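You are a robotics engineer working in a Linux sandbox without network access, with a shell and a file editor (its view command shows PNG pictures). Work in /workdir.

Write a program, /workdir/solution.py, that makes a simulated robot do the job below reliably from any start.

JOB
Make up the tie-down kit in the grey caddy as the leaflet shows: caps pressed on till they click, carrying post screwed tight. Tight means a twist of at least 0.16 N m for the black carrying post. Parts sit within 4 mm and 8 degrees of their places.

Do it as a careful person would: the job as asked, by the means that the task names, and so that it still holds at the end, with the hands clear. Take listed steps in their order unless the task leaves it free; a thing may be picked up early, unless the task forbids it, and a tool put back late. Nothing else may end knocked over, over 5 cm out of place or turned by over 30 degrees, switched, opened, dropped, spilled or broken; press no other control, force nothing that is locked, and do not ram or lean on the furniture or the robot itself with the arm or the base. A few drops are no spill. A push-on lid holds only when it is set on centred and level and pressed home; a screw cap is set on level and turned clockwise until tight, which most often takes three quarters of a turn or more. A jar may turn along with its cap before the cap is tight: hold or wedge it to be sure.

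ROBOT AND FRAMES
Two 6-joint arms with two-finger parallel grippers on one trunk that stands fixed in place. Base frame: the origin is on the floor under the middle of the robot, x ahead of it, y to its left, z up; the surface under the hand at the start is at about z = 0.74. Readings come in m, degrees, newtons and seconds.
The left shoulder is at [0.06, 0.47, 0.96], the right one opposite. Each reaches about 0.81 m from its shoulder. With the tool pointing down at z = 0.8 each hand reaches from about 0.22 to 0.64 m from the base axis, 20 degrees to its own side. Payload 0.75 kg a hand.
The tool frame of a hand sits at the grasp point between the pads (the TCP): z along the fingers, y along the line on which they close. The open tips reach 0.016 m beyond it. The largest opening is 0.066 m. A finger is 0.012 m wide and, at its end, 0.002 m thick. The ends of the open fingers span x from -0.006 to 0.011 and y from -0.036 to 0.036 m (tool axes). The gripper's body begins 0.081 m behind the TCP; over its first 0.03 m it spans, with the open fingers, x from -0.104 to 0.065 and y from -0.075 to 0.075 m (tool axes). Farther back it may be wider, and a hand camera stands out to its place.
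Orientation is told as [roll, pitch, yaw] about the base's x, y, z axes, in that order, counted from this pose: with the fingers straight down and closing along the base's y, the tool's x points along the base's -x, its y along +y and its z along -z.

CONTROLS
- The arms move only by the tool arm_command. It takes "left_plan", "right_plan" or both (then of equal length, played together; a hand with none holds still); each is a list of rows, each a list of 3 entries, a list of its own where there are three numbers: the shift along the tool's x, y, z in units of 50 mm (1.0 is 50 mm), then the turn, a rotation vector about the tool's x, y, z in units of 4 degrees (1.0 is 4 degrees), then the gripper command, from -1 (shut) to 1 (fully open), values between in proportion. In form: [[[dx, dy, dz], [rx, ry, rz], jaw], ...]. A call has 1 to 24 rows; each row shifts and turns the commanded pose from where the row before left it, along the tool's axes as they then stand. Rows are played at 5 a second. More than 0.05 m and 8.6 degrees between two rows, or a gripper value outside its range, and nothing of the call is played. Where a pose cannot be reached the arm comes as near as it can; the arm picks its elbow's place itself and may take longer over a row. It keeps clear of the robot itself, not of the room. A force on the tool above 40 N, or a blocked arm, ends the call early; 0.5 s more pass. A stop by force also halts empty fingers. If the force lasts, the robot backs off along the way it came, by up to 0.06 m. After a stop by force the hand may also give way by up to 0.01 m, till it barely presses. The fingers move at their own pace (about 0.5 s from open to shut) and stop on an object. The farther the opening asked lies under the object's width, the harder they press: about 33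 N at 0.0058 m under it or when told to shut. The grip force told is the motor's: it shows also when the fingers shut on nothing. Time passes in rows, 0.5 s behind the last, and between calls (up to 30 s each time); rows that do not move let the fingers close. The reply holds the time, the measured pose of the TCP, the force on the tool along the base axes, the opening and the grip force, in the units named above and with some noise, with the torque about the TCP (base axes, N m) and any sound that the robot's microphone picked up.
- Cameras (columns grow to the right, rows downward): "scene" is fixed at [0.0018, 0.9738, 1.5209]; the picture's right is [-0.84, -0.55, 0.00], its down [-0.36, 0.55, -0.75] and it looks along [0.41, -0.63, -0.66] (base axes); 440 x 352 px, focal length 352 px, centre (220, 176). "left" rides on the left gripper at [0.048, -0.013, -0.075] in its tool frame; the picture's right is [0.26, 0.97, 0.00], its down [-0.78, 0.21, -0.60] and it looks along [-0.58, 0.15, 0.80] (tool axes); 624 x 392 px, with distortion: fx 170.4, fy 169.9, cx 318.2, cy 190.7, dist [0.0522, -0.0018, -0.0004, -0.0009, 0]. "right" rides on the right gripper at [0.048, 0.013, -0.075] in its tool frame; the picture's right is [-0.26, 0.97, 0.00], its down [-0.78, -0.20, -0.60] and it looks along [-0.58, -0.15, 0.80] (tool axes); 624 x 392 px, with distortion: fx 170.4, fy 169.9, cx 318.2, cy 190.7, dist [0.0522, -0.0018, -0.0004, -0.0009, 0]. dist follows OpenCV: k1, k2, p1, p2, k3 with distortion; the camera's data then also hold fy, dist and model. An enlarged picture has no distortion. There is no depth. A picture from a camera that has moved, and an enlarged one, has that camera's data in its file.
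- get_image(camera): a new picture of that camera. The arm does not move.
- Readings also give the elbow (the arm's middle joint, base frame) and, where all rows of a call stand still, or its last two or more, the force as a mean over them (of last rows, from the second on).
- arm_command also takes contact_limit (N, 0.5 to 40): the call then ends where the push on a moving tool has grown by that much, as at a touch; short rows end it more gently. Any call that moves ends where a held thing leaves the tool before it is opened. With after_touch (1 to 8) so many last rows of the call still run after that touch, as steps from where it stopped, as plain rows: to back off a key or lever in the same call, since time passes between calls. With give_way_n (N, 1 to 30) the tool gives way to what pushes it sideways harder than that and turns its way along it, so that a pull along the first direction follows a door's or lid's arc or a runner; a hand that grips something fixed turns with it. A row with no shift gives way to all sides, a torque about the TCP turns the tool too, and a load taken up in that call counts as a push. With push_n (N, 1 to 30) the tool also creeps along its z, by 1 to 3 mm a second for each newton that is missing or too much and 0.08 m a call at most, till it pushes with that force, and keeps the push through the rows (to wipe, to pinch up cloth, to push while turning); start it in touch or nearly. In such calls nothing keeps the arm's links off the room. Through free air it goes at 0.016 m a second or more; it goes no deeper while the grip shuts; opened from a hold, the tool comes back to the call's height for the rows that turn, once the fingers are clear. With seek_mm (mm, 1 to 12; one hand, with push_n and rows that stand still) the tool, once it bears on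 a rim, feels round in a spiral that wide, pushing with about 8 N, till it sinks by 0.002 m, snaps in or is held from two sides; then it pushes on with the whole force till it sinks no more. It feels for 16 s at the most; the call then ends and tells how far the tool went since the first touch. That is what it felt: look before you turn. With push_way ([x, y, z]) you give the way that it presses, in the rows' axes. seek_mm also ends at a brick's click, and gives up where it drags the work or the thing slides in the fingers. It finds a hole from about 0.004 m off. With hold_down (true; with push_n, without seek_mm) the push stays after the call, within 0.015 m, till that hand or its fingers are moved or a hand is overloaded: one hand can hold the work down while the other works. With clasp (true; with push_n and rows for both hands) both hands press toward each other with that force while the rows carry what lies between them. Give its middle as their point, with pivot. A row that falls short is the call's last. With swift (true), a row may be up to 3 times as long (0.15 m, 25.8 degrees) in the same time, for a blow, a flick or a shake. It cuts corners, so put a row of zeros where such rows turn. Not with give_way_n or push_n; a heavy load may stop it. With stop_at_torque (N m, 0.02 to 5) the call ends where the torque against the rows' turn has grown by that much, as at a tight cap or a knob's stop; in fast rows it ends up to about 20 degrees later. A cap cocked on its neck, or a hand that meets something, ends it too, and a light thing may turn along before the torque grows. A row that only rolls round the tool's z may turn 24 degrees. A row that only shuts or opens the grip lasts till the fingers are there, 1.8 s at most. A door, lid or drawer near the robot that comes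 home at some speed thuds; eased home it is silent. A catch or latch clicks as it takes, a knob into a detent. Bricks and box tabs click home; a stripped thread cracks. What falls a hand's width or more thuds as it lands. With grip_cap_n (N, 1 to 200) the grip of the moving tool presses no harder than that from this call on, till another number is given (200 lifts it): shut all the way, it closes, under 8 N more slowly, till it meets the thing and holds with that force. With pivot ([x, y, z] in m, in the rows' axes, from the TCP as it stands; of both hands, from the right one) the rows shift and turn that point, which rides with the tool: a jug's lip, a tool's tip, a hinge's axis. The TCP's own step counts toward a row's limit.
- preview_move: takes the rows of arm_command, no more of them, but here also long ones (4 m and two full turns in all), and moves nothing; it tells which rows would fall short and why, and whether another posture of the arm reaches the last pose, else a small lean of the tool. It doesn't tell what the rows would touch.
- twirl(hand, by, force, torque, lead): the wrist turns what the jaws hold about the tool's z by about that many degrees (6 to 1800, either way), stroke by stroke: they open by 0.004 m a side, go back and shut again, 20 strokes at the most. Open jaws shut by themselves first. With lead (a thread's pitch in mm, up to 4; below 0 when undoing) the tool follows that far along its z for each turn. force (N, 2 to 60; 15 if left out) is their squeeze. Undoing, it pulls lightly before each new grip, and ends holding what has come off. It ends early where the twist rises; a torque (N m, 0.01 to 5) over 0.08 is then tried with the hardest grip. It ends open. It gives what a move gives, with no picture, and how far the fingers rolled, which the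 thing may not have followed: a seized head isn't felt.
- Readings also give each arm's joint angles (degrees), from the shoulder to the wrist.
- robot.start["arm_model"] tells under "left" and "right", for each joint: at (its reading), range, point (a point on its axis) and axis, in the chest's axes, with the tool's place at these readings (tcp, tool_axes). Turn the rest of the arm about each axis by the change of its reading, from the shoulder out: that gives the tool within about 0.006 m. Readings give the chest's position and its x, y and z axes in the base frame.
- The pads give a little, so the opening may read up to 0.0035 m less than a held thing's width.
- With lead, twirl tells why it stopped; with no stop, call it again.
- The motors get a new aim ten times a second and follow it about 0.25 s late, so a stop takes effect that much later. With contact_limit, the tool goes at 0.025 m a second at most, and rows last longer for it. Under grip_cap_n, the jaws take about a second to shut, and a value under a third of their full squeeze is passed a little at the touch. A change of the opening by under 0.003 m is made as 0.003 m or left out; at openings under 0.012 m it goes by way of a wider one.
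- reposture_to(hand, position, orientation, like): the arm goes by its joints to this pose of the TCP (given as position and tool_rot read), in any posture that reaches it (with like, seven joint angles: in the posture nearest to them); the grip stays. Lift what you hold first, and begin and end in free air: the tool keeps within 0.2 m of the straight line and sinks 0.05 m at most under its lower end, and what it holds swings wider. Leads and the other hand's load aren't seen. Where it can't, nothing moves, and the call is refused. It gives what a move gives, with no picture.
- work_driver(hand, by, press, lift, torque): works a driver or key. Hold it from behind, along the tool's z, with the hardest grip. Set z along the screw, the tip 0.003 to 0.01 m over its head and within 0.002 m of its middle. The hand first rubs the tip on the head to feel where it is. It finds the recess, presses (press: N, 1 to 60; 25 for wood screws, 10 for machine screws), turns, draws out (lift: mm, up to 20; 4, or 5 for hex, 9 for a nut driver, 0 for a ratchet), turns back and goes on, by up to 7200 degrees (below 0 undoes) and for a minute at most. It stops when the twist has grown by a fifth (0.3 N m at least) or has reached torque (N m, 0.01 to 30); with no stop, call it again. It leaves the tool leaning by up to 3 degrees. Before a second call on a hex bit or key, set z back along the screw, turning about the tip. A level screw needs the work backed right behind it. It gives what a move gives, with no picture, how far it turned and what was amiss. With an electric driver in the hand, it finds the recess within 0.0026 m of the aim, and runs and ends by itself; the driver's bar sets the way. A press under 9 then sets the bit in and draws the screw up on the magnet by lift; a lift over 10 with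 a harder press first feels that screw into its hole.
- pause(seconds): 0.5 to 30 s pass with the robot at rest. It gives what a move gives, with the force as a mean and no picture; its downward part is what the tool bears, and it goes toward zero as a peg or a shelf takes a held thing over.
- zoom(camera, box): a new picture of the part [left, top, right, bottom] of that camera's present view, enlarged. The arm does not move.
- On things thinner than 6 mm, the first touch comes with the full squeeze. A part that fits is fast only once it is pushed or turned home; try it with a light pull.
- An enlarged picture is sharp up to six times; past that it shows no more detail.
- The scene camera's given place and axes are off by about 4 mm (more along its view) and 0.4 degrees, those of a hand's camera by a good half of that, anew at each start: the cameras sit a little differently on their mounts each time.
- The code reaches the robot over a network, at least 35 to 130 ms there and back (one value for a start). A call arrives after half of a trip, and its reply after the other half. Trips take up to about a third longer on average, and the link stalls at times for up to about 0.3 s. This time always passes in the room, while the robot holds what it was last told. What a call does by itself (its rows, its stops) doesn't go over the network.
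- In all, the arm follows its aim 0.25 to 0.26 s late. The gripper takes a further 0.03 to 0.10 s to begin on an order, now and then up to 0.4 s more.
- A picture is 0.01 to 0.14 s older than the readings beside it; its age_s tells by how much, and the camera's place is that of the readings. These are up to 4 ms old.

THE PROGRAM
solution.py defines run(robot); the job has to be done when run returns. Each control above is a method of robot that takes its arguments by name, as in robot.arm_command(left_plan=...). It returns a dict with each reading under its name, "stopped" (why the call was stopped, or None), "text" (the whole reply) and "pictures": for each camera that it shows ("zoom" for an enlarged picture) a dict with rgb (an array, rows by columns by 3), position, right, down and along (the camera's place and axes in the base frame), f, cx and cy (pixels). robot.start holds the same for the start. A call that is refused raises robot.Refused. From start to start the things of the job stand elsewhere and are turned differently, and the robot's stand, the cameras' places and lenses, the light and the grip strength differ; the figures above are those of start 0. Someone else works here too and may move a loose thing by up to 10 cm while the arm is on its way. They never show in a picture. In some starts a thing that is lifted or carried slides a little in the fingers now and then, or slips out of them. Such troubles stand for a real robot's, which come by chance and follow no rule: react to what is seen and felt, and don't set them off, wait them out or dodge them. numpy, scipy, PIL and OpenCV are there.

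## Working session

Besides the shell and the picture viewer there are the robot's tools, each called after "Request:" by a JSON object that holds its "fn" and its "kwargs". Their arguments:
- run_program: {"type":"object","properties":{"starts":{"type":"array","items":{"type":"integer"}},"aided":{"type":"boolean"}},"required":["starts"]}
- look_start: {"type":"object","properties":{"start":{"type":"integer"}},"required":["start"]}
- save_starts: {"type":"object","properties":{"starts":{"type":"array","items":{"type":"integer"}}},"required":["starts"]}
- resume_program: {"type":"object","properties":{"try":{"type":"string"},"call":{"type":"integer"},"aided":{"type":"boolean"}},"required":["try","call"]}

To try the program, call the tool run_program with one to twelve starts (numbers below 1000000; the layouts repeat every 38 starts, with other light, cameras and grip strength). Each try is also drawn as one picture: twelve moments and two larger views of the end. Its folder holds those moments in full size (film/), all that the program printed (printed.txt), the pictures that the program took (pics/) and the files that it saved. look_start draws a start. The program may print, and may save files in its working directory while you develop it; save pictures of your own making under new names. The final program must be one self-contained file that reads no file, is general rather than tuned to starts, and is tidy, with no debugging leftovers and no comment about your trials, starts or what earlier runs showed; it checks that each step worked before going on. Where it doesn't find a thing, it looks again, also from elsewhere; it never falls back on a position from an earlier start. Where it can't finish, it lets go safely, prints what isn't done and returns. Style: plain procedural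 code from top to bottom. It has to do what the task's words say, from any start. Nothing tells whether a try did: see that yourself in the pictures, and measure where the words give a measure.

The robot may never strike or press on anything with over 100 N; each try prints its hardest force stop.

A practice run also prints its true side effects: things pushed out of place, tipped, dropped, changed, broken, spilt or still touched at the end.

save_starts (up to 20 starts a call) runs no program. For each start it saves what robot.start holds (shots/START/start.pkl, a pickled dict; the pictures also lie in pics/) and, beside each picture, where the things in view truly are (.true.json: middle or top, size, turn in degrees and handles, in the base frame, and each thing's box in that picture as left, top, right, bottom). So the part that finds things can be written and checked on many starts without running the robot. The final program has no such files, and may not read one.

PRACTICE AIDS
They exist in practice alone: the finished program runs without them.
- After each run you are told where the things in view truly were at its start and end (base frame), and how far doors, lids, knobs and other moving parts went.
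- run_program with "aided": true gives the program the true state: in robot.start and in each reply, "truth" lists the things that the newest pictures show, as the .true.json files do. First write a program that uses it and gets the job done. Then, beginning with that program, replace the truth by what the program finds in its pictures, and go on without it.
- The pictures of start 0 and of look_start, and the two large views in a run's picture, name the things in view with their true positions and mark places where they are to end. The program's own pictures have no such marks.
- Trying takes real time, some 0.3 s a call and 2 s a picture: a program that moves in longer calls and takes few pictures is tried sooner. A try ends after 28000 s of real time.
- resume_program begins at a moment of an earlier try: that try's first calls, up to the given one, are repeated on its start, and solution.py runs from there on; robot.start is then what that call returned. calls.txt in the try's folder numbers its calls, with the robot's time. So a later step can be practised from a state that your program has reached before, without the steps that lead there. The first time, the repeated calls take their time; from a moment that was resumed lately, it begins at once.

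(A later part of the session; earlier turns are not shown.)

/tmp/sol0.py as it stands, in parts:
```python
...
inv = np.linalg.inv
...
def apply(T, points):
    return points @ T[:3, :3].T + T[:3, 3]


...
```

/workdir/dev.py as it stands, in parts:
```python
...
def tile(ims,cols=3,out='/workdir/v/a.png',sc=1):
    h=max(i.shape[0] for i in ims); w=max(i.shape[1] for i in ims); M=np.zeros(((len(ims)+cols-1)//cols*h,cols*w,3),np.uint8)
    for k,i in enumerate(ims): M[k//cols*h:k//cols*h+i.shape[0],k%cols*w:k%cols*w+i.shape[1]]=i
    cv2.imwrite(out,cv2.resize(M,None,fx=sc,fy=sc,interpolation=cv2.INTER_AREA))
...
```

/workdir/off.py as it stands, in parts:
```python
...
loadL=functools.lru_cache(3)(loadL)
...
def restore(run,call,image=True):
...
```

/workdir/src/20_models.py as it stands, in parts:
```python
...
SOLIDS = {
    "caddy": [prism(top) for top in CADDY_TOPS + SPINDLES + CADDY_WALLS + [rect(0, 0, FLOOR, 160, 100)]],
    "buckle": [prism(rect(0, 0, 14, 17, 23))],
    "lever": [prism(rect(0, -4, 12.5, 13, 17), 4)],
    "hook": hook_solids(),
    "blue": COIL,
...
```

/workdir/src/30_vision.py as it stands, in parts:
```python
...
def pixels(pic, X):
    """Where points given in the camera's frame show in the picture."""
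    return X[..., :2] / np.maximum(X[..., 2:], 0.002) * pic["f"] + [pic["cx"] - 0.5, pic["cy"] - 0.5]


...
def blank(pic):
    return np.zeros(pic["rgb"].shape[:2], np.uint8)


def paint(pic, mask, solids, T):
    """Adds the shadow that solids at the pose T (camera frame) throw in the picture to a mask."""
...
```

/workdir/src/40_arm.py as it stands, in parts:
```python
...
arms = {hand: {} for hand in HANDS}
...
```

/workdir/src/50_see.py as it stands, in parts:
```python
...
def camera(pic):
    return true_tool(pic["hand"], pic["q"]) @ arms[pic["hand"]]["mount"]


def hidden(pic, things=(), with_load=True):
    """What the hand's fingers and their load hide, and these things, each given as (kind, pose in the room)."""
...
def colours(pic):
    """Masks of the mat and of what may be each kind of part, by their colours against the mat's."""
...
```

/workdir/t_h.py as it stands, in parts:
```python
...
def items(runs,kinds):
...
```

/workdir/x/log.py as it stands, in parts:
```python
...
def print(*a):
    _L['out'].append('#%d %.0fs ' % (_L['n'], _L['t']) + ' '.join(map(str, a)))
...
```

```bash
cd /workdir && cat src/75_take.py src/80_put.py src/90_run.py
```

```text
# ---------------------------------------------------------------- taking and setting down

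def grip(hand, kind, pose, grasp):
    """Shuts the fingers on a thing at a measured pose."""
    arm, goal = arms[hand], pose @ grasp["pose"]
    top = TABLE + RIM * MM if kind == "caddy" else apply(pose, POINTS[kind])[:, 2].max()
    over = top - apply(goal, TIP)[:, 2].min()
    move(hand, raised(goal, over + 12 * MM), wide_gap(grasp["width"]))
    align(hand, raised(goal, over + 3 * MM), 1.5 * MM)
    lower(hand, goal)
    stay(hand, 3, 0.0)
    if abs(arm["gap"] + 1 * MM - grasp["width"]) > grasp["play"] or arm["gap"] < 1 * MM:
        stay(hand, 2, wide_gap(grasp["width"]))
        raise Trouble(f"the grip missed the {kind}")
    held = inv(grasp["pose"] @ nudge(offset(goal, tool(hand)) * [1, 0, 1, 0, 1, 0]))
    arm["load"] = {"kind": kind, "held": held, "taken": held, "width": arm["gap"] + 1 * MM, "gap": arm["gap"]}


def take(part, seat):
    """Picks a part up for the next leg of its way. Returns the hand and where the leg ends, as plan does."""
    kind, looker = part["kind"], None
    for _ in range(5):
        cell["last seen"] = part["pose"]
        cost, hand, grasp, stop = plan(part, seat)
        if cost >= BLOCKED:
            break
        lookout = raised(part["pose"] @ grasp["pose"] @ shift(0, 0, -0.03), 0.018)
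        near = offset(tool(hand), lookout)
        if looker == hand and norm(near[:3]) < 0.025 and norm(near[3:]) < 25 * DEG:
            forget(part)
            cell["misses"] += [part] * bool(part["stray"])
            grip(hand, kind, pose, grasp)
            move(hand, raised(pose @ grasp["pose"], 0.016), step=0.01)
            return hand, stop
        clear_way_for(hand)
        draw_heights()
        travel(hand, lookout, OPEN)
        stay(hand)
        looker, pose = hand, inspect(hand, part)
        if pose is None:
            break
    forget(part)
    cell["misses"].append(part)
    raise Trouble(f"no way to take the {kind} to its place" if cost >= BLOCKED else f"the {kind} isn't where it was")


def holding(hand):
    load = arms[hand]["load"]
    return bool(load) and arms[hand]["gap"] > max(load["gap"] - 4 * MM, load["gap"] / 2)


def load_pose(hand):
    return tool(hand) @ arms[hand]["load"]["held"]


def look_at_load(hand):
    """A picture of the held part, by which its pose in the fingers is refitted: it may have slid or swung there."""
    arm = arms[hand]
    load = arm["load"]
    stay(hand)
    if not holding(hand):
        raise Trouble(f"the {load['kind']} has left the fingers")
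    pic = look(hand, centre(load["kind"], load_pose(hand)), 1.7)
    kind = "lever" if load["kind"] == "buckle" else load["kind"]
    pinch, usual = inv(arm["mount"]) @ shift(*PINCH), inv(arm["mount"]) @ load["taken"]
    cover = hidden(pic, with_load=False)

    def refit(start, mm, degrees):
        sigma = np.r_[mm * MM, 0.7 * MM, mm * MM, 0.8 * DEG, degrees * DEG, 0.8 * DEG]
        T, found, _ = fit(pic, kind, start, screened(pic, kind, start), sigma, (8, 5, 3.5, 2.5, 2), inv(start) @ pinch)
        shown, due = (len(edges(pic, PATTERNS[kind], pose, cover)[0]) + 1 for pose in (T, usual))
        slid = offset(pinch, T @ inv(usual) @ pinch) * [1, 0, 1, 0, 1, 0]
        return found * min(1, 1.2 * shown / due) - norm(slid / spread(100, 200)), T, slid

    found, T, _ = refit(usual, 1.5, 0.5)
    if found < 0.75:
        poses = pinch @ spin(1, np.arange(-36, 37, 4) * DEG) @ inv(pinch) @ usual
        shifts = grid(1 * MM, (pinch[:3, 0], -8 * MM, 8 * MM), (pinch[:3, 2], -8 * MM, 14 * MM))
        starts = scan(pic, kind, poses, shifts, cover, 2.5)[:4] + [T]
        better, moved, slid = max((refit(start, 2, 2.5) for start in starts), key=lambda result: result[0])
        if better > max(found + 0.15, 0.45):
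            T, load["taken"] = moved, shift(*PINCH) @ nudge(slid) @ shift(*-PINCH) @ load["taken"]
    load["held"] = arm["mount"] @ T
    return pic


def aim_for(hand, pose):
    """The pose for the held part, turned as suits the arm if it is round, and the cost of holding it there."""
    load = arms[hand]["load"]
    poses = pose @ TURNS[load["kind"]]
    tools = poses @ inv(load["held"])
    cost = costs(hand, raised(tools, 3 * MM), easy_gap(load["width"]))
    best = (cost + 0.15 * np.abs(joints_for(hand, tools)[:, 5] - arms[hand]["q"][5])).argmin()
    return poses[best], cost[best]


def let_go(hand, rise):
    load = arms[hand]["load"]
    arms[hand]["load"] = None
    stay(hand, 3, easy_gap(load["width"]))
    move(hand, raised(tool(hand), rise), step=0.01)


def set_down(hand, stop):
    """Puts the held part on the table; returns it as a loose part."""
    load = arms[hand]["load"]
    kind = load["kind"]
    draw_heights()
    pose = aim_for(hand, stop)[0]
    travel(hand, raised(pose, 0.016) @ inv(load["held"]))
    look_at_load(hand)
    if leeway(joints_for(hand, pose @ inv(load["held"]))) < -2 * DEG:
        raise Trouble(f"the {kind} has swung in the fingers")
    move(hand, raised(pose, 0.012) @ inv(load["held"]))
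    lower(hand, raised(pose, -1.5 * MM) @ inv(load["held"]))
    cell["last seen"] = pose
    let_go(hand, 0.04)
    if lean_of(kind, pose) > TIPPING[kind] * DEG:
        raise Trouble(f"the {kind} isn't upright yet")
    loose.append({"kind": kind, "pose": laid_flat(kind, pose), "score": 1.0, "stray": False})
    return loose[-1]


def put_aside(hand):
    """Sets the held part down on the bare table, where that is easiest."""
    load = arms[hand]["load"]
    draw_heights()
    stop = best_stop(load["kind"], [(0.0, hand, {"pose": inv(load["held"]), "width": load["width"]})], tool(hand)[:3, 3])[3]
    if stop is None:
        raise Trouble(f"there is no room to set the {load['kind']} down")
    set_down(hand, stop)

# ---------------------------------------------------------------- putting parts in

ENTRY = {"buckle": 22, "hook": 28, "blue": 69.5, "yellow": 69.5, "cap": 69.5, "guard": 25.5, "post": 24.5}
FASTENED = ("cap", "post")
PROUD = {"cap": 5 * MM, "post": 7 * MM}
PROBES = ((0, 0), (-2.2, 0), (2.2, 0), (0, -1.8), (0, 1.8), (0, 0))
REACH = {"post": 0.575, "cap": 0.615}


def caddy_in(pic, things=()):
    """The caddy's pose as this hand finds it from here; None if it isn't about where it was."""
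    for rough, enough, mm, degrees in ((False, 0.55, 1.5, 0.5), (True, 0.65, 15, 4), (False, 0.42, 0, 0)):
        T, found, info = sight_caddy(pic, caddy_pose(), rough, things)
        if found > enough:
            doubt_caddy(mm, degrees)
            if learn(pic, T, info):
                T = sight_caddy(pic, caddy_pose(), False, things)[0] if rough else T
                draw_heights()
                return camera(pic) @ T
    return None


def caddy_below(hand):
    """Measures both the held part and the caddy under it."""
    caddy = caddy_in(look_at_load(hand))
    if caddy is None:
        raise Trouble("the caddy isn't where it was")
    return caddy


def beyond_reach(caddy):
    """By how much a seat lies too far from the shoulders; caps and post need a hand that is about upright."""
    return max(min(norm((caddy @ seat)[:2, 3] - shoulder(hand)[:2]) for hand in HANDS) - REACH.get(kind, 0.7)
               for kind, seat in SEATS[len(seated):])


def in_the_way(caddy):
    """How many loose parts the caddy would touch at this pose."""
    return sum((np.abs(apply(inv(caddy) @ part["pose"], POINTS[part["kind"]])[:, :2]) < [0.175, 0.115]).all(1).any()
               for part in loose)


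def draw_caddy_near(urgent):
    """Slides a caddy that stands too far off nearer by its wall; unless that is urgent, only where the way is free."""
    caddy = caddy_pose()
    if beyond_reach(caddy) <= 0:
        return
    slides = [shift(*r * spin(2, a)[:3, 0]) for r in np.arange(0.015, 0.2, 0.01) for a in np.arange(90, 271, 10) * DEG]
    slides = [slide for slide in slides if beyond_reach(slide @ caddy) < -0.005]
    slide = min(slides, key=lambda slide: norm(slide[:2, 3]) + 0.03 * in_the_way(slide @ caddy))
    if in_the_way(slide @ caddy) and not urgent:
        return
    draw_heights()
    way = slide[:2, 3] / norm(slide[:2, 3])
    levers = np.array([(caddy @ grasp["pose"])[:2, 3] - caddy[:2, 3] for grasp in GRASPS["caddy"]])
    cost = grasp_costs("caddy", [caddy], wide_gap)[0, ..., 0] + 40 * np.abs(levers @ [-way[1], way[0]]) - 10 * levers @ way
    h, g = np.unravel_index(cost.argmin(), cost.shape)
    hand, grasp = HANDS[h], GRASPS["caddy"][g]
    clear_way_for(hand)
    travel(hand, raised(caddy @ grasp["pose"], 0.08), OPEN)
    stay(hand)
    seen = caddy_in(look(hand, caddy[:3, 3], 1.2))
    if seen is None or apart(seen, caddy) > 0.02:
        raise Trouble("the caddy isn't where it was")
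    grip(hand, "caddy", seen, grasp)
    try:
        move(hand, slide @ tool(hand), step=0.006)
    finally:
        let_go(hand, 0.04)
    find_caddy(hand)


def misfit(kind, pose, seat):
    """How far a part is from its seat: sideways, upward, and by what angle."""
    d = offset(seat, pose)
    lean = np.arccos(min(1, seat[:3, 2] @ pose[:3, 2]))
    return norm(d[:2]), d[2], lean if kind in ROUND + ("post",) else norm(d[3:])


def insert(hand, seat):
    """Lowers the held part onto its seat, by what the hand's camera shows. Returns with the part still held.

    Where it is blocked though the hand was on the spot, the next try is made a little to one side.
    """
    load = arms[hand]["load"]
    kind, caddy = load["kind"], caddy_pose()
    entry, foot = ENTRY[kind] * MM - seat[2, 3], POINTS[kind][POINTS[kind][:, 2] < 0.6 * MM]
    draw_heights()
    pose, cost = aim_for(hand, caddy @ seat)
    seat = inv(caddy) @ pose

    def over(height):
        across = tool(hand)[:3, 1]
        x, y, _ = np.array(probes[0]) * MM @ [np.cross(across, [0, 0, 1]), across]
        goal = shift(x, y, height) @ caddy @ seat @ inv(load["held"])
        if cost >= BLOCKED or leeway(joints_for(hand, goal)) < -3 * DEG:
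            raise Trouble(f"the {kind} can't be brought to its seat as it is held")
        return goal

    cell["heard"], probes = "", list(PROBES)
    travel(hand, over(entry + 0.014))
    for _ in PROBES:
        for _ in range(4):
            caddy = caddy_below(hand)
            if apart(tool(hand), over(0)) < 4 * MM:
                break
            move(hand, over(entry + 0.012))
        align(hand, over(entry + 0.003), 0.9 * MM)
        lower(hand, over(1 * MM))
        if "snap" in cell["heard"]:
            return
        on_the_spot = apart(tool(hand), over(0)) < 1.5 * MM
        caddy = caddy_below(hand)
        aside, above, angle = misfit(kind, load_pose(hand), caddy @ seat)
        heights = apply(inv(caddy @ seat) @ load_pose(hand), foot)[:, 2]
        print(f"{kind}: {aside / MM:.1f} mm aside, {above / MM:.1f} mm above, {angle / DEG:.1f} degrees off its seat")
        guided = above < entry - 3 * MM if kind in FASTENED else above < 5 * MM or heights.max() < min(entry - 4.5 * MM, 12 * MM)
        if guided and aside < 4.5 * MM and angle < 12 * DEG:
            return
        probes = probes[on_the_spot:]
        move(hand, raised(tool(hand), entry + 0.012 - heights.min()), step=0.01)
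    raise Trouble(f"the {kind} didn't go onto its seat")


def on_seat(hand, kind, seat, proud=0.0):
    """The pose of a part that has been let go, if it is on its seat or stands no more than proud above; else None."""
    stay(hand, 2, max(arms[hand]["asked"], 0.05))
    place = centre(kind, caddy_pose() @ seat)
    pic = look(hand, place, np.clip(norm(place - (tool(hand) @ arms[hand]["mount"])[:3, 3]) / 0.085, 1.7, 3))
    caddy = caddy_in(pic, [(kind, caddy_pose() @ seat)])
    if caddy is None:
        raise Trouble("the caddy isn't where it was")
    T = inv(camera(pic)) @ raised(caddy @ seat, proud / 2)
    sigma = np.r_[2 * MM, 2 * MM, 2 * MM + proud / 3, 2 * DEG, 2 * DEG, 4 * DEG]
    T, found, _ = max((fit(pic, kind, start, screened(pic, kind, start), sigma, (10, 6, 4, 2.5, 2))
                       for start in T @ spin(2, np.array([0, 15, 30] if kind == "post" else [0]) * DEG)), key=lambda result: result[1])
    aside, above, angle = misfit(kind, camera(pic) @ T, caddy @ seat)
    print(f"   let go: found {found:.2f} {aside / MM:.1f} mm aside, {above / MM:.1f} mm above, {angle / DEG:.1f} degrees")
    slack = proud + 2 * MM * (kind == "guard")
    if found > 0.42 and aside < 3.6 * MM and -5.5 * MM < above < 3.6 * MM + slack and angle < 7 * DEG + 10 * slack:
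        return camera(pic) @ T
    return None


def click_on(hand, seat):
    """Presses a cap that sits loose on its spindle home, with the shut fingertips and the hand as upright as can be."""
    for _ in range(3):
        if "snap" in cell["heard"]:
            return
        cap = on_seat(hand, "cap", seat, PROUD["cap"])
        if cap is None:
            raise Trouble("the cap doesn't sit on its spindle")
        poses = cap @ TURNS["cap"][:, None] @ [grasp["pose"] for grasp in grasps(0, 0, 20, 16, (0,), 0, 0.0, range(0, 30, 4))]
        cost = costs(hand, raised(poses, 0.004), 0.0) + 30 * (1 + poses[..., 2, 2])
        touch = poses.reshape(-1, 4, 4)[cost.argmin()]
        tips = apply(touch, TIP)
        touch = shift(*apply(cap, np.array([0, 0, 0.016])) - tips[tips[:, 2] < tips[:, 2].min() + 1.5 * MM].mean(0)) @ touch
        travel(hand, raised(touch, 0.02), 0.0)
        align(hand, raised(touch, 0.007), 1.5 * MM)
        lower(hand, touch)
        bear_down(hand, touch)
        move(hand, raised(touch, 0.03), step=0.012)
    if "snap" not in cell["heard"]:
        raise Trouble("the cap didn't click")


def tighten(hand):
    """Turns on in small steps; returns whether the twist has come to about twice the 0.16 N m that count as tight."""
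    twists = []
    while len(twists) < 20 and max(twists, default=0) < 0.42:
        wind(hand, 1, 1.5 * DEG)
        twists.append(arms[hand]["twist"])
    return twists[-1] >= 0.42 or np.mean(twists[-3:]) > 0.28


def screw_on(hand):
    """Turns the post that stands on its stud clockwise till it is tight, pressing down so that the caddy stays."""
    arm, place, tight = arms[hand], tool(hand)[:3, 3], False
    for stroke in range(1, 12):
        while arm["q"][5] < 130 * DEG and not tight:
            free = wind(hand, min(24, int((140 - arm["q"][5] / DEG) / 3.5)), 3.5 * DEG, stop_at_torque=0.15)
            tight = (not free or arm["twist"] > 0.2) and tighten(hand)
        resync(hand)
        if tight:
            return
        stay(hand, 2, wide_gap(arm["load"]["width"]))
        roll(hand, -165 * DEG, 8 * DEG)
        move(hand, raised(shift(*place - tool(hand)[:3, 3]), -min(stroke * 1.1, 6) * MM) @ tool(hand))
        stay(hand, 3, 0.0)
        if not holding(hand):
            break
    raise Trouble("the post didn't get tight")


def grip_standing_post(hand, seat):
    """Takes hold again of a post that stands on its stud; returns the hand that holds it."""
    cost = grasp_costs("post", [caddy_pose() @ seat], wide_gap)[0, :, 0]
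    h, t = np.unravel_index(cost.argmin(), cost.shape)
    hand, grasp = HANDS[h], dict(GRASPS["post"][0], pose=TURNS["post"][t] @ GRASPS["post"][0]["pose"])
    clear_way_for(hand)
    travel(hand, raised(caddy_pose() @ seat @ grasp["pose"], 0.05), OPEN)
    pose = on_seat(hand, "post", seat, PROUD["post"])
    if pose is None:
        raise Trouble("the post doesn't stand on its stud")
    grip(hand, "post", shift(*pose[:3, 3] - (caddy_pose() @ seat)[:3, 3]) @ caddy_pose() @ seat, grasp)
    return hand

# ---------------------------------------------------------------- the job

def begin(robot):
    cell.clear()
    cell.update(robot=robot, heard="", misses=[], state=np.zeros(33), covariance=np.diag(np.r_[ERROR_SPREAD, ERROR_SPREAD, 0, 0, 0] ** 2))
    loose.clear()
    seated.clear()
    take_readings(robot.start)
    for n, hand in enumerate(HANDS):
        arm, lens = arms[hand], robot.start["pictures"][hand]
        mount = inv(forward(hand, arm["q"])) @ given_pose(lens)
        arm.update({"errors": cell["state"][15 * n:15 * n + 15], "lens": lens, "given mount": mount, "mount": mount.copy(),
                    "lag": np.zeros((2, 6)), "asked": OPEN, "load": None, "parked": False, "tips": []})
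        resync(hand)
        move(hand, raised(tool(hand), max(0, 1.0 - tool(hand)[2, 3])))


def fetch(kind, seat):
    """Gets a part of this kind into a hand that can put it on the seat, a fallen one first; returns that hand."""
    if not any(part["kind"] == kind for part in loose):
        find_stray(survey(), kind, cell["last seen"])
    parts = [part for part in loose if part["kind"] == kind]
    if not parts:
        raise Trouble(f"no {kind} is in sight")
    part = min(parts, key=lambda part: min(plan(part, seat)[0], BLOCKED) - 5 * part["score"] - 50 * part["stray"])
    for _ in range(7):
        hand, stop = take(part, seat)
        if stop is None:
            return hand
        part = set_down(hand, stop)
    raise Trouble(f"the {kind} didn't get near enough to its seat")


def bring(kind, seat, urgent):
    """Brings a part of this kind onto its seat; returns the hand, which still holds it."""
    hand = next((hand for hand in HANDS if holding(hand)), None)
    if not hand:
        draw_caddy_near(urgent or kind in FASTENED)
        hand = fetch(kind, seat)
    insert(hand, seat)
    return hand


def finish(hand, kind, seat):
    """Fastens a part that is on its seat where the leaflet asks for it, lets it go and checks that it sits well."""
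    cell["last seen"] = caddy_pose() @ seat
    if kind == "post" and not holding(hand):
        hand = grip_standing_post(hand, seat)
    try:
        if kind == "post":
            screw_on(hand)
    finally:
        if arms[hand]["load"]:
            let_go(hand, 0.04)
    if kind == "cap":
        click_on(hand, seat)
    if on_seat(hand, kind, seat) is None:
        raise Trouble(f"the {kind} doesn't sit on its seat")


def recover(kind, seat):
    """After a failed step, draws the hand up and looks what has changed. Returns the hand if the part is on its seat."""
    hand = min(HANDS, key=lambda hand: arms[hand]["parked"])
    arm, caddy = arms[hand], caddy_pose()
    resync(hand)
    if arm["load"]:
        cell["last seen"] = load_pose(hand)
    if not holding(hand):
        arm["load"] = None
        stay(hand, 2, min(OPEN, max(arm["asked"], arm["gap"] + 0.008)))
    move(hand, raised(tool(hand), np.clip(TABLE + 0.13 - tool(hand)[2, 3], 0.02, 0.08)), step=0.015)
    place = centre(kind, cell["last seen"])
    pics = look_near(hand, place)
    if sum(map(learn_from, pics)) > 1:
        find_caddy(hand)
    if arm["load"]:
        if norm(offset(caddy, caddy_pose()) / spread(10, 3)) < 1:
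            put_aside(hand)
        return None
    if norm((place - centre(kind, caddy @ seat))[:2]) < 0.06:
        look_near(hand, centre(kind, caddy_pose() @ seat), 1)
        if on_seat(hand, kind, seat, PROUD.get(kind, 0.0)) is not None:
            return hand
    find_stray(pics, kind, cell["last seen"])
    note_parts(pics)
    return None


def fit_in(kind, seat):
    """Does one step of the leaflet, trying again where it fails; returns whether it is done."""
    for attempt in range(12):
        try:
            hand = recover(kind, seat) if attempt else None
            finish(hand or bring(kind, seat, attempt > 1), kind, seat)
            seated.append((kind, seat))
            return True
        except (Trouble, cell["robot"].Refused) as trouble:
            print(trouble)
    return False


def withdraw():
    """Sets down what is still held and takes both hands clear."""
    for hand in HANDS:
        with suppress(Trouble, cell["robot"].Refused):
            if holding(hand):
                put_aside(hand)
        with suppress(Trouble, cell["robot"].Refused):
            park(hand)


def run(robot):
    begin(robot)
    for _ in range(3):
        with suppress(Trouble, robot.Refused):
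            survey()
            cell["last seen"] = caddy_pose()
            break
    for kind, seat in SEATS:
        if "last seen" not in cell or not fit_in(kind, seat):
            break
    withdraw()
    left = [kind for kind, _ in SEATS[len(seated):]]
    print("Not done: " + ", ".join(left) if left else "The kit is made up.")
```

```bash
cd /workdir && cat x/log.py x/flip.py x/drop.py build.py ed.py; cat tr.py; ls; ls tries 2>/dev/null | tail -20
```

```text
# ======================== development harness
import pickle, traceback, builtins, time as _time
np.set_printoptions(precision=1, suppress=True, linewidth=200)
_L = dict(calls=[], fits=[], lag=[], n=0, npic=0, t=0, truth=[], out=[])
def print(*a):
    _L['out'].append('#%d %.0fs ' % (_L['n'], _L['t']) + ' '.join(map(str, a)))
class _Rec:
    def __init__(s, r): s.r = r; s.start = r.start; s.Refused = r.Refused
    def __getattr__(s, name):
        def f(**k):
            r = getattr(s.r, name)(**k); _L['n'] += 1; _L['t'] = r.get('t', _L['t'])
            if name != 'zoom': _L['last'] = r
            if 'truth' in r: _L['truth'] = r['truth']
            for p in r['pictures'].values(): p['call'] = _L['n']; p['truth'] = r.get('truth')
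            _L['calls'].append((name, k, dict(r, pictures={c: {a: b for a, b in p.items() if a != 'rgb'} for c, p in r['pictures'].items()})))
            extra = [x for x in r if not x.startswith(('left', 'right', 'chest')) and x not in ('t', 'text', 'stopped', 'pictures', 'truth')]
            extra = [x for x in extra if x != 'stops so far']
            if name not in ('zoom', 'preview_move') and (extra or r['stopped']): 'force on the tool changed' in str(r['stopped']) and not r.get('heard') or print('   !', name, {x[:60]: str(r[x])[:150] for x in extra if x != 'stops so far'} or '', r['stopped'] if not extra else '')
            return r
        return f
_fit = fit
def fit(pic, kind, T, cover, sigma, *a, **k):
    res = _fit(pic, kind, T, cover, sigma, *a, **k)
    shape = k.get('pattern') or PATTERNS[kind]
    _L['fits'].append(dict(call=pic.get('call'), kind=kind, T0=T, T=res[0], found=float(res[1]), info=res[2], hand=pic['hand'], q=pic['q'], gap=pic['gap'], C=camera(pic),
                           mount=arms[pic['hand']]['mount'], u=edges(pic, shape, res[0], cover)[1].astype(np.float32), truth=pic.get('truth'), by=traceback.extract_stack(limit=2)[0].name, sigma=sigma, args=a, cover=cv2.imencode('.png', cover)[1]))
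    return res
_follow = follow
def follow(hand, path, *a, **k):
    q0 = arms[hand]['q']; r = _follow(hand, path, *a, **k)
    _L['lag'].append(dict(h=hand, call=_L['n'], q0=q0, before=path[-2] if len(path) > 1 else q0, goal=path[-1], q=arms[hand]['q'], aim=arms[hand]['aim'], F=_L['last'][hand + '_force'], opt=k, load=bool(arms[hand]['load']), by=traceback.extract_stack(limit=3)[0].name))
    return r
_plan = plan
def plan(part, seat):
    r = _plan(part, seat)
    if traceback.extract_stack(limit=2)[0].name == 'take' and r[2]:
        G = part['pose'] @ r[2]['pose']
        print('  plan', part['kind'], centre(part['kind'], part['pose']) / MM, 'STRAY' * bool(part['stray']), 'cost %.1f' % r[0], r[1], 'w%d' % round(r[2]['width'] / MM), 'tilt %.0f' % (np.arccos(-G[2, 2] * .9999) / DEG), 'stop', None if r[3] is None else r[3][:2, 3] / MM)
    return r
_survey = survey
def survey():
    r = _survey()
    print('survey', cell['state'][30:] / [MM, MM, DEG], ' '.join('%s(%.0f,%.0f|%.2f)' % (p['kind'], *centre(p['kind'], p['pose'])[:2] / MM, p['score']) for p in sorted(loose, key=lambda p: p['kind'])))
    cv2.imwrite('map%d.png' % _L['n'], (cell['bare'] * 120 + cell['table'] * 100).astype(np.uint8))
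    for h in HANDS: print('  ', h, arms[h]['errors'] / np.r_[MM, MM, MM, [DEG] * 6, spread(1, 1)], (arms[h]['mount'] - arms[h]['given mount'])[:3, 3] / MM)
    return r
_ta = tumbled_at
def tumbled_at(pics, place, kind, before):
    s, P = _ta(pics, place, kind, before); c = centre(kind, P)
    tr = [(t['centre'], t['yaw'], t['tilt']) for p in pics[:1] for t in p.get('truth') or [] if kind in t['name'] and norm(np.array(t['centre']) - c) < .04]
    print('  stray?', kind, '%.2f' % s, c / MM, 'lean %.0f' % (np.arccos(P[2, 2] * .9999) / DEG), 'in' if over_caddy(c) else 'out', tr[:1])
    return s, P
_lal = look_at_load
def look_at_load(hand, *a):
    h0 = arms[hand]['load']['held']; n = len(_L['fits']); pic = _lal(hand, *a); P = shift(*PINCH)
    d = offset(P, arms[hand]['load']['held'] @ inv(h0) @ P) / spread(1, 1); f = [round(x['found'], 2) for x in _L['fits'][n:]]
    _L.setdefault('held', []).append((_L['n'], arms[hand]['load']['kind'], d, f))
    if norm(d[:3]) > 2.5 or norm(d[3:]) > 4 or max(f) < .5: print('   held moved', d, f)
    return pic
import copy
_look = look
def look(hand, point=None, zoom=1.0):
    pic = _look(hand, point, zoom); a = arms[hand]
    _L.setdefault('pics', {})[_L['n']] = copy.deepcopy(dict(hand=hand, q=pic['q'], gap=pic['gap'], load=pic['load'], mount=a['mount'], mat=a.get('mat'), state=cell['state'], cov=cell['covariance'].astype(np.float32), point=point, zoom=zoom,
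        seated=seated, loose=loose, last=cell.get('last seen'), by=[f.name for f in traceback.extract_stack(limit=4)[:3]], part=_L.get('part')))
    return pic
_inspect = inspect
def inspect(hand, part):
    _L['part'] = copy.deepcopy(part); r = _inspect(hand, part); _L['part'] = None; return r
_run = run
def run(robot):
    t0 = _time.time(); robot = _Rec(robot)
    try: globals().get('trial', _run)(robot)
    except Exception: print(traceback.format_exc())
    _L.update(final=_L['truth'], nseated=len(seated), caddy=caddy_pose(), bare=cell.get('bare'), table=cell.get('table'))
    open('out.txt', 'w').write('\n'.join(_L['out']))
    pickle.dump(_L, open('L.pkl', 'wb'))
    builtins.print('seated', len(seated), 'real s', round(_time.time() - t0), _L['out'][-1][-60:].replace('\n', ' '))
_fetch, _lean, _done = fetch, lean_of, set()
def fetch(kind, seat):
    global lean_of
    if kind in _done or kind not in FLIPS: return _fetch(kind, seat)
    _done.add(kind)
    part = min([p for p in loose if p['kind'] == kind], key=lambda part: plan(part, seat)[0])
    hand, stop = take(part, seat)
    spot = min(free_spots(), key=lambda s: norm(s - [.4, .3 * SIDE[hand]]))
    part = set_down(hand, flat(*spot, TABLE, 0) if stop is None else stop)
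    part['stray'] = True
    lean_of = lambda k, p: np.pi - _lean(k, p)
    try:
        hand, stop = take(part, seat); part = set_down(hand, stop); forget(part)
    finally:
        lean_of = _lean; print('FLIPPED', kind, cell['last seen'][2, 2])
    raise Trouble('flipped')
def trial(robot):
    SEATS[:] = [SEATS[i] for i in (1, 4, 8, 10, 12)]
    global missing
    full = {'buckle': 3, 'hook': 3, 'blue': 1, 'yellow': 1, 'cap': 1, 'guard': 4, 'post': 1}
    _m = missing
    missing = lambda kind: _m(kind) + full[kind]
    _run(robot)
_insert = insert
_done = set()
def insert(hand, seat):
    load = arms[hand]['load']
    if len(seated) in _done: return _insert(hand, seat)
    _done.add(len(seated)); rng = np.random.default_rng(int(cell['state'][30] * 1e6) + len(seated))
    draw_heights(); pose = aim_for(hand, caddy_pose() @ seat)[0]
    goal = shift(*rng.uniform(-.05, .05, 2), 0.08 - seat[2, 3]) @ pose @ inv(load['held'])
    travel(hand, goal); stay(hand, 3, min(OPEN, load['width'] + .012)); stay(hand, 3, 0.0)
    print('DROPPED', load['kind'], centre(load['kind'], inv(caddy_pose()) @ load_pose(hand)) / MM)
    raise Trouble('dropped')
def trial(robot):
    SEATS[:] = [SEATS[i] for i in (1, 4, 8, 10, 12, 14, 18)]
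    global missing
    full = {'buckle': 3, 'hook': 3, 'blue': 1, 'yellow': 1, 'cap': 1, 'guard': 3, 'post': 0}
    _m = missing
    missing = lambda kind: _m(kind) + full[kind]
    _run(robot)
#!/usr/bin/env python3
"""build.py [extra.py ...]: solution.py = src/*.py (+ extras for development)"""
import glob,sys
t='\n'.join(open(f).read().rstrip('\n')+'\n' for f in sorted(glob.glob('/workdir/src/*.py'))+sys.argv[1:])
open('/workdir/solution.py','w').write(t); compile(t,'solution.py','exec'); print(len(t.splitlines()),'lines')
def sub(f,a,b,n=1):
    f=f if '/' in f else __import__('glob').glob('/workdir/src/'+f+'*')[0]
    t=open(f).read(); assert a in t,(f,a); open(f,'w').write(t.replace(a,b) if n==0 else t.replace(a,b,n))
def func(f,name,new):
    import re
    f=f if '/' in f else __import__('glob').glob('/workdir/src/'+f+'*')[0]
    t=open(f).read(); m=re.search(r'^def %s\(.*?(?=^\S|\Z)'%name,t,re.S|re.M) ; 
    m=re.search(r'^def %s\(.*?\n(?=\n\n\S|\Z)'%name,t,re.S|re.M); assert m,name
    open(f,'w').write(t[:m.start()]+new.strip('\n')+'\n'+t[m.end():] if new else t[:m.start()]+t[m.end()+2:])
# tr.py RUN...: only the troubles
import sys,re,subprocess
for run in sys.argv[1:]:
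    items=subprocess.run(['python3','lg.py',run,'-q'],capture_output=True,text=True).stdout.strip().split(' | ')
    out=[]
    for s in items:
        m=re.match(r'\d+ (\w+): (\S+)a (\S+)z (\S+)d',s)
        if m and float(m[2])<2.5 and float(m[3])<(8 if m[1]=='post' else 4) and float(m[4])<4 or re.match(r"\d+ ! \{'heard': 'snap'\}|\d+ survey|.*torque grew",s): continue
        m=re.match(r'\d+ ok\? (\S+) (\S+)a (\S+)z (\S+)d',s)
        if m and float(m[1])>.55 and float(m[2])<2.6 and abs(float(m[3]))<3 and float(m[4])<5: continue
        out.append(s[:90])
    print(run,' | '.join(out),'\n')
G.json
acc.py
acc2.py
an_err.py
an_err2.py
ba.pkl
ba2.py
ba_caddy.py
ba_parts.py
build.py
cl.py
cr.py
dev.py
drops.py
dump.py
e7
e8
e9
ed.py
err.pkl
exlib.py
kin.py
lag3.py
lag4.py
lagfit.py
lay.py
lay2.py
lg.py
lg.sh
mont.py
mv.py
mv2.py
off.py
pics
plot.py
pr.py
runs
shots
solution.py
src
src_bak1
src_bak2
src_bak3
start0
stiff.py
t1.py
t10.py
t11.py
t12.py
t13.py
t14.py
t15.py
t16.py
t17.py
t18.py
t19.py
t2.py
t20.py
t21.py
t3.py
t4.py
t5.py
t6.py
t7.py
t8.py
t9.py
t_b.py
t_g.py
t_h.py
t_post.py
t_reach.py
tile.py
tr.py
v
vis0.py
vl.py
x
```

```bash
cd /workdir && cat off.py && cat cr.py && ls runs | tail -30 && nproc
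```

```text
exec(open('/workdir/vl.py').read().split("if __name__")[0])
import copy,functools,time
loadL=functools.lru_cache(3)(loadL)
NAME={'hook':'hook','blue strap':'blue','yellow':'yellow','cap':'cap','guard':'guard','buckle':'buckle','post':'post','caddy':'caddy'}
def restore(run,call,image=True):
    L=loadL(run); call=min(L['pics'],key=lambda c:abs(c-call)); P=copy.deepcopy(L['pics'][call]); h=P['hand']
    if 'given mount' not in arms['left']: setup(0)
    cell.update(state=P['state'],covariance=P['cov'].astype(float),bare=L['bare'].copy(),table=L['table'],heard='',misses=[])
    for k,hh in enumerate(HANDS):
        last=[p for p in L['pics'].values() if p['hand']==hh][-1]
        arms[hh].update(errors=cell['state'][15*k:15*k+15],mat=last['mat'],mount=last['mount'],load=None)
    arms[h].update(q=P['q'],gap=P['gap'],load=P['load']); loose[:]=P['loose']; seated[:]=P['seated']
    if not image: return P
    p=picof(run,L,call); p.update(hand=h,q=P['q'],gap=P['gap'],load=P['load'],P=P,call=call)
    return p
def truths(p):
    return [([v for k,v in NAME.items() if k in t['name']][0],np.array(t['centre']),t['yaw'],t['tilt']) for t in (p.get('truth') or []) if any(k in t['name'] for k in NAME)]
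def calls_by(run,name): return [c for c,P in loadL(run)['pics'].items() if name in P['by']]
# cr.py run:call ... : crops round the point looked at
exec(open('off.py').read())
ims=[]; R=int(os.environ.get('R',120))
for a in sys.argv[1:]:
    run,c=a.split(':'); p=restore(run,int(c)); P=p['P']; us=[]
    X=P['point'] if P['point'] is not None else P['last'][:3,3]
    u=np.clip(pixels(p,apply(inv(camera(p)),np.array(X))).astype(int),[R,R],[624-R,388-R])
    for k in dict.fromkeys(f['kind'] for f in loadL(run)['fits'] if f['call']==p['call']):
        us.append(max([f for f in loadL(run)['fits'] if f['call']==p['call'] and f['kind']==k],key=lambda f:f['found'])['u'][::2])
    if P['part'] and not us: us=[edges(p,(SOLIDS[P['part']['kind']],marks(1)),inv(camera(p))@P['part']['pose'],blank(p))[1][::2]]
    im=draw(p,[] if os.environ.get('RAW') else us)[u[1]-R:u[1]+R,u[0]-R:u[0]+R].copy(); cv2.putText(im,f"{run[9:]}:{p['call']} {P['by'][-1][:8]}",(3,14),0,.45,(0,255,255),1); ims.append(im)
tile(ims,1500//(2*R))
013_start0
013_start21
013_start7
014_start0
014_start7
015_start0
016_start0
017_start0
018_start0
018_start12
018_start15
018_start21
018_start25
018_start29
019_start14
019_start15
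019_start3
019_start7
020_start14
020_start3
021_start0
021_start1
021_start12
021_start17
021_start21
021_start25
021_start29
021_start37
022_start25
022_start3
2
```

```bash
cd /workdir && cat > t22.py <<'E'
exec(open('off.py').read())
ims=[]
for a in sys.argv[1:]:
    run,c=a.split(':'); p=restore(run,int(c)); P=p['P']; R=90
    X=P['point'] if P['point'] is not None else P['last'][:3,3]
    u=np.clip(pixels(p,apply(inv(camera(p)),np.array(X))).astype(int),[R,R],[624-R,388-R])
    r,g,b=np.moveaxis(np.log((p['smooth']+8)/(arms[p['hand']]['mat']+8)),-1,0); red,blue=r-g,b-g
    m=colours(p); vis=np.dstack([m['cap'],m['yellow'],m['hook']]).astype(np.uint8)*255
    sl=np.s_[u[1]-R:u[1]+R,u[0]-R:u[0]+R]
    ims+=[p['rgb'][sl].copy(),vis[sl].copy()]
    w=(red[sl]>0.3)&(blue[sl]<0)
    print(a,arms[p['hand']]['mat'],'red',np.percentile(red[sl][w],[5,25,50,75,95]).round(2),'blue',np.percentile(blue[sl][w],[5,25,50,75,95]).round(2),'rgb',np.median(p['smooth'][sl][w],0))
tile(ims,8)
E
python3 t22.py 022_start25:320 022_start25:335 022_start25:339 022_start25:362; python3 lg.py 022_start25 295 372 -p | head -c 3000
```

```text
022_start25:320 [ 93.11 111.65  90.04] red [0.47 0.67 0.68 0.69 0.82] blue [-0.5  -0.18 -0.16 -0.15 -0.13] rgb [214.66 125.33  84.69]
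022_start25:335 [ 93.11 111.65  90.04] red [0.38 0.65 0.78 0.79 0.82] blue [-0.51 -0.41 -0.36 -0.27 -0.1 ] rgb [186.4  100.07  55.33]
022_start25:339 [ 93.11 111.65  90.04] red [0.51 0.84 0.85 0.86 0.87] blue [-0.58 -0.52 -0.49 -0.47 -0.17] rgb [150.29  72.8   32.14]
022_start25:362 [ 93.11 111.65  90.04] red [0.48 0.76 0.87 0.89 0.91] blue [-0.77 -0.71 -0.62 -0.44 -0.16] rgb [135.64  66.51  27.03]
298 ok? 0.89 0.3a -0.2z 0.6d | 298 plan cap [302 110 747] cost 0.0 left w30 tilt 1 | 302 plan cap [301 109 747] cost 0.0 left w30 tilt 1 | 316 plan cap [360 360 747] STRAY cost 26 left w33 tilt 42 stop [356 353] | 320 FLIPPED cap 1.0 | 320 cap isn't where it was | 335 stray? cap 0.83 [360 359 755 ] lean 90 out [] | 335 plan cap [360 359 755 ] STRAY cost 4.7 left w33 tilt 28 stop [388 416] | 339 plan cap [360 359 755 ] STRAY cost 4.7 left w33 tilt 28 stop [388 416] | 357 plan cap [388 416 747] cost 0.0 left w30 tilt 1 | 362 plan cap [380 412 747] cost 0.0 left w30 tilt 1 | 367 grip missed the cap
```

View /workdir/v/a.png

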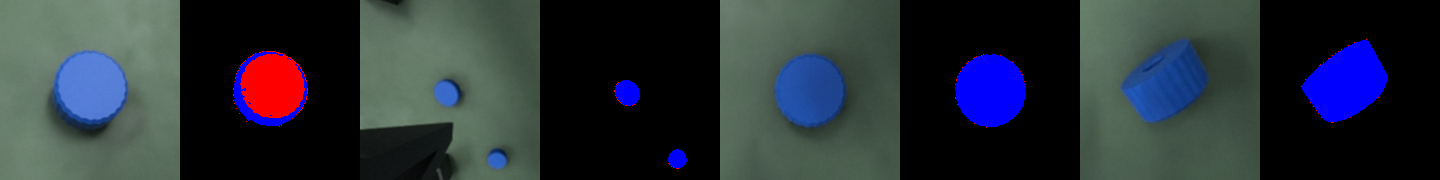

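```bash
cd /workdir && cat > t23.py <<'E'
exec(open('off.py').read())
np.set_printoptions(precision=2,suppress=True,linewidth=200)
for run in ['021_start0','021_start1','021_start12','021_start17','021_start21','021_start25','021_start29','021_start37','022_start3','022_start25']:
    L=loadL(run); out={}
    for f in L['fits']:
        if f['by']=='inspect' and f['kind'] in('hook','cap','yellow') and f['found']>.6:
            p=restore(run,f['call']); m=cv2.erode(paint(p,blank(p),SOLIDS[f['kind']],f['T']),np.ones((5,5),np.uint8))&(hidden(p)==0)
            c=p['smooth'][m>0]; mat=arms[p['hand']]['mat']
            R,G,B=(c/mat*[.83,1,.81]).T; r,g,b=np.log((c+8)/(mat+8)).T
            out.setdefault(f['kind'],[]).append(np.stack([(G-B)/np.maximum(R-B,1e-3),r-g,b-g],1))
    print(run,mat/mat[1],mat[1])
    for k,v in sorted(out.items()):
        a=np.vstack(v); print('  ',k,len(v),*np.percentile(a,[2,20,80,98],axis=0).T)
E
python3 t23.py
```

```text
021_start0 [0.84 1.   0.81] 138.23695
   cap 3 [0.31 0.33 0.35 0.4 ] [0.66 0.79 0.85 0.88] [-0.63 -0.52 -0.34 -0.26]
   hook 6 [0.03 0.05 0.07 0.09] [0.8  1.09 1.35 1.44] [-0.02  0.03  0.11  0.15]
   yellow 2 [0.55 0.66 0.7  0.73] [0.23 0.38 0.44 0.45] [-1.03 -0.89 -0.34  0.03]
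021_start1 [0.83 1.   0.81] 100.72585
   cap 3 [0.32 0.32 0.35 0.39] [0.68 0.8  0.89 0.91] [-0.67 -0.61 -0.36 -0.29]
   hook 10 [0.04 0.05 0.07 0.1 ] [0.77 1.08 1.35 1.46] [-0.04  0.03  0.1   0.15]
   yellow 2 [0.53 0.67 0.69 0.7 ] [0.28 0.42 0.45 0.48] [-1.26 -0.99 -0.73 -0.03]
021_start12 [0.86 1.   0.77] 134.52913
   cap 2 [0.32 0.33 0.37 0.39] [0.72 0.83 0.88 0.89] [-0.71 -0.65 -0.43 -0.34]
   hook 8 [0.04 0.05 0.07 0.11] [0.69 1.06 1.33 1.44] [-0.05  0.03  0.11  0.16]
   yellow 2 [0.53 0.67 0.7  0.72] [0.26 0.4  0.44 0.46] [-1.05 -0.92 -0.55 -0.05]
021_start17 [0.75 1.   0.91] 107.57512
   cap 2 [0.31 0.32 0.35 0.38] [0.68 0.81 0.91 0.93] [-0.73 -0.68 -0.37 -0.31]
   hook 11 [0.02 0.04 0.06 0.09] [0.78 1.05 1.35 1.46] [-0.04  0.04  0.12  0.16]
   yellow 2 [0.47 0.65 0.68 0.74] [0.25 0.42 0.45 0.48] [-1.14 -0.93 -0.6   0.04]
021_start21 [0.82 1.   0.81] 129.00555
   cap 2 [0.34 0.34 0.36 0.38] [0.67 0.85 0.89 0.91] [-0.72 -0.67 -0.53 -0.32]
   hook 12 [0.04 0.05 0.07 0.09] [0.73 1.1  1.34 1.44] [-0.02  0.04  0.11  0.15]
   yellow 2 [0.54 0.66 0.69 0.84] [0.2  0.39 0.45 0.46] [-1.05 -0.92 -0.36  0.04]
021_start25 [0.83 1.   0.81] 111.662415
   cap 2 [0.31 0.32 0.37 0.41] [0.65 0.8  0.83 0.88] [-0.71 -0.52 -0.36 -0.3 ]
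   hook 6 [0.04 0.05 0.07 0.09] [0.78 1.08 1.36 1.45] [-0.04  0.02  0.1   0.15]
   yellow 2 [0.55 0.67 0.7  0.8 ] [0.22 0.38 0.44 0.45] [-1.02 -0.9  -0.34 -0.  ]
021_start29 [0.82 1.   0.83] 126.11893
   cap 2 [0.32 0.34 0.36 0.39] [0.69 0.81 0.87 0.88] [-0.62 -0.56 -0.42 -0.27]
   hook 6 [0.04 0.05 0.07 0.09] [0.8  1.09 1.35 1.45] [-0.03  0.04  0.11  0.14]
   yellow 2 [0.56 0.67 0.7  0.74] [0.25 0.4  0.44 0.45] [-1.02 -0.89 -0.52 -0.05]
021_start37 [0.78 1.   0.85] 116.95166
   cap 2 [0.33 0.34 0.35 0.39] [0.64 0.84 0.87 0.88] [-0.66 -0.57 -0.47 -0.28]
   hook 7 [0.04 0.05 0.07 0.09] [0.76 1.08 1.35 1.43] [-0.03  0.03  0.11  0.15]
   yellow 2 [0.56 0.67 0.69 0.74] [0.25 0.4  0.44 0.45] [-0.98 -0.88 -0.49 -0.05]
022_start3 [0.84 1.   0.78] 119.52164
   cap 2 [0.33 0.35 0.36 0.38] [0.75 0.84 0.88 0.89] [-0.73 -0.63 -0.54 -0.32]
   hook 2 [0.05 0.06 0.09 0.11] [0.79 1.06 1.27 1.37] [-0.05  0.02  0.09  0.15]
   yellow 1 [0.56 0.67 0.7  0.71] [0.28 0.41 0.45 0.46] [-1.03 -0.95 -0.7  -0.09]
022_start25 [0.83 1.   0.81] 111.65062
   cap 2 [0.34 0.34 0.36 0.41] [0.63 0.82 0.89 0.91] [-0.75 -0.7  -0.45 -0.3 ]
   hook 3 [0.04 0.05 0.07 0.1 ] [0.77 1.08 1.34 1.44] [-0.04  0.02  0.1   0.14]
   yellow 1 [0.55 0.68 0.7  0.73] [0.26 0.41 0.44 0.45] [-1.03 -0.95 -0.67 -0.09]
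```

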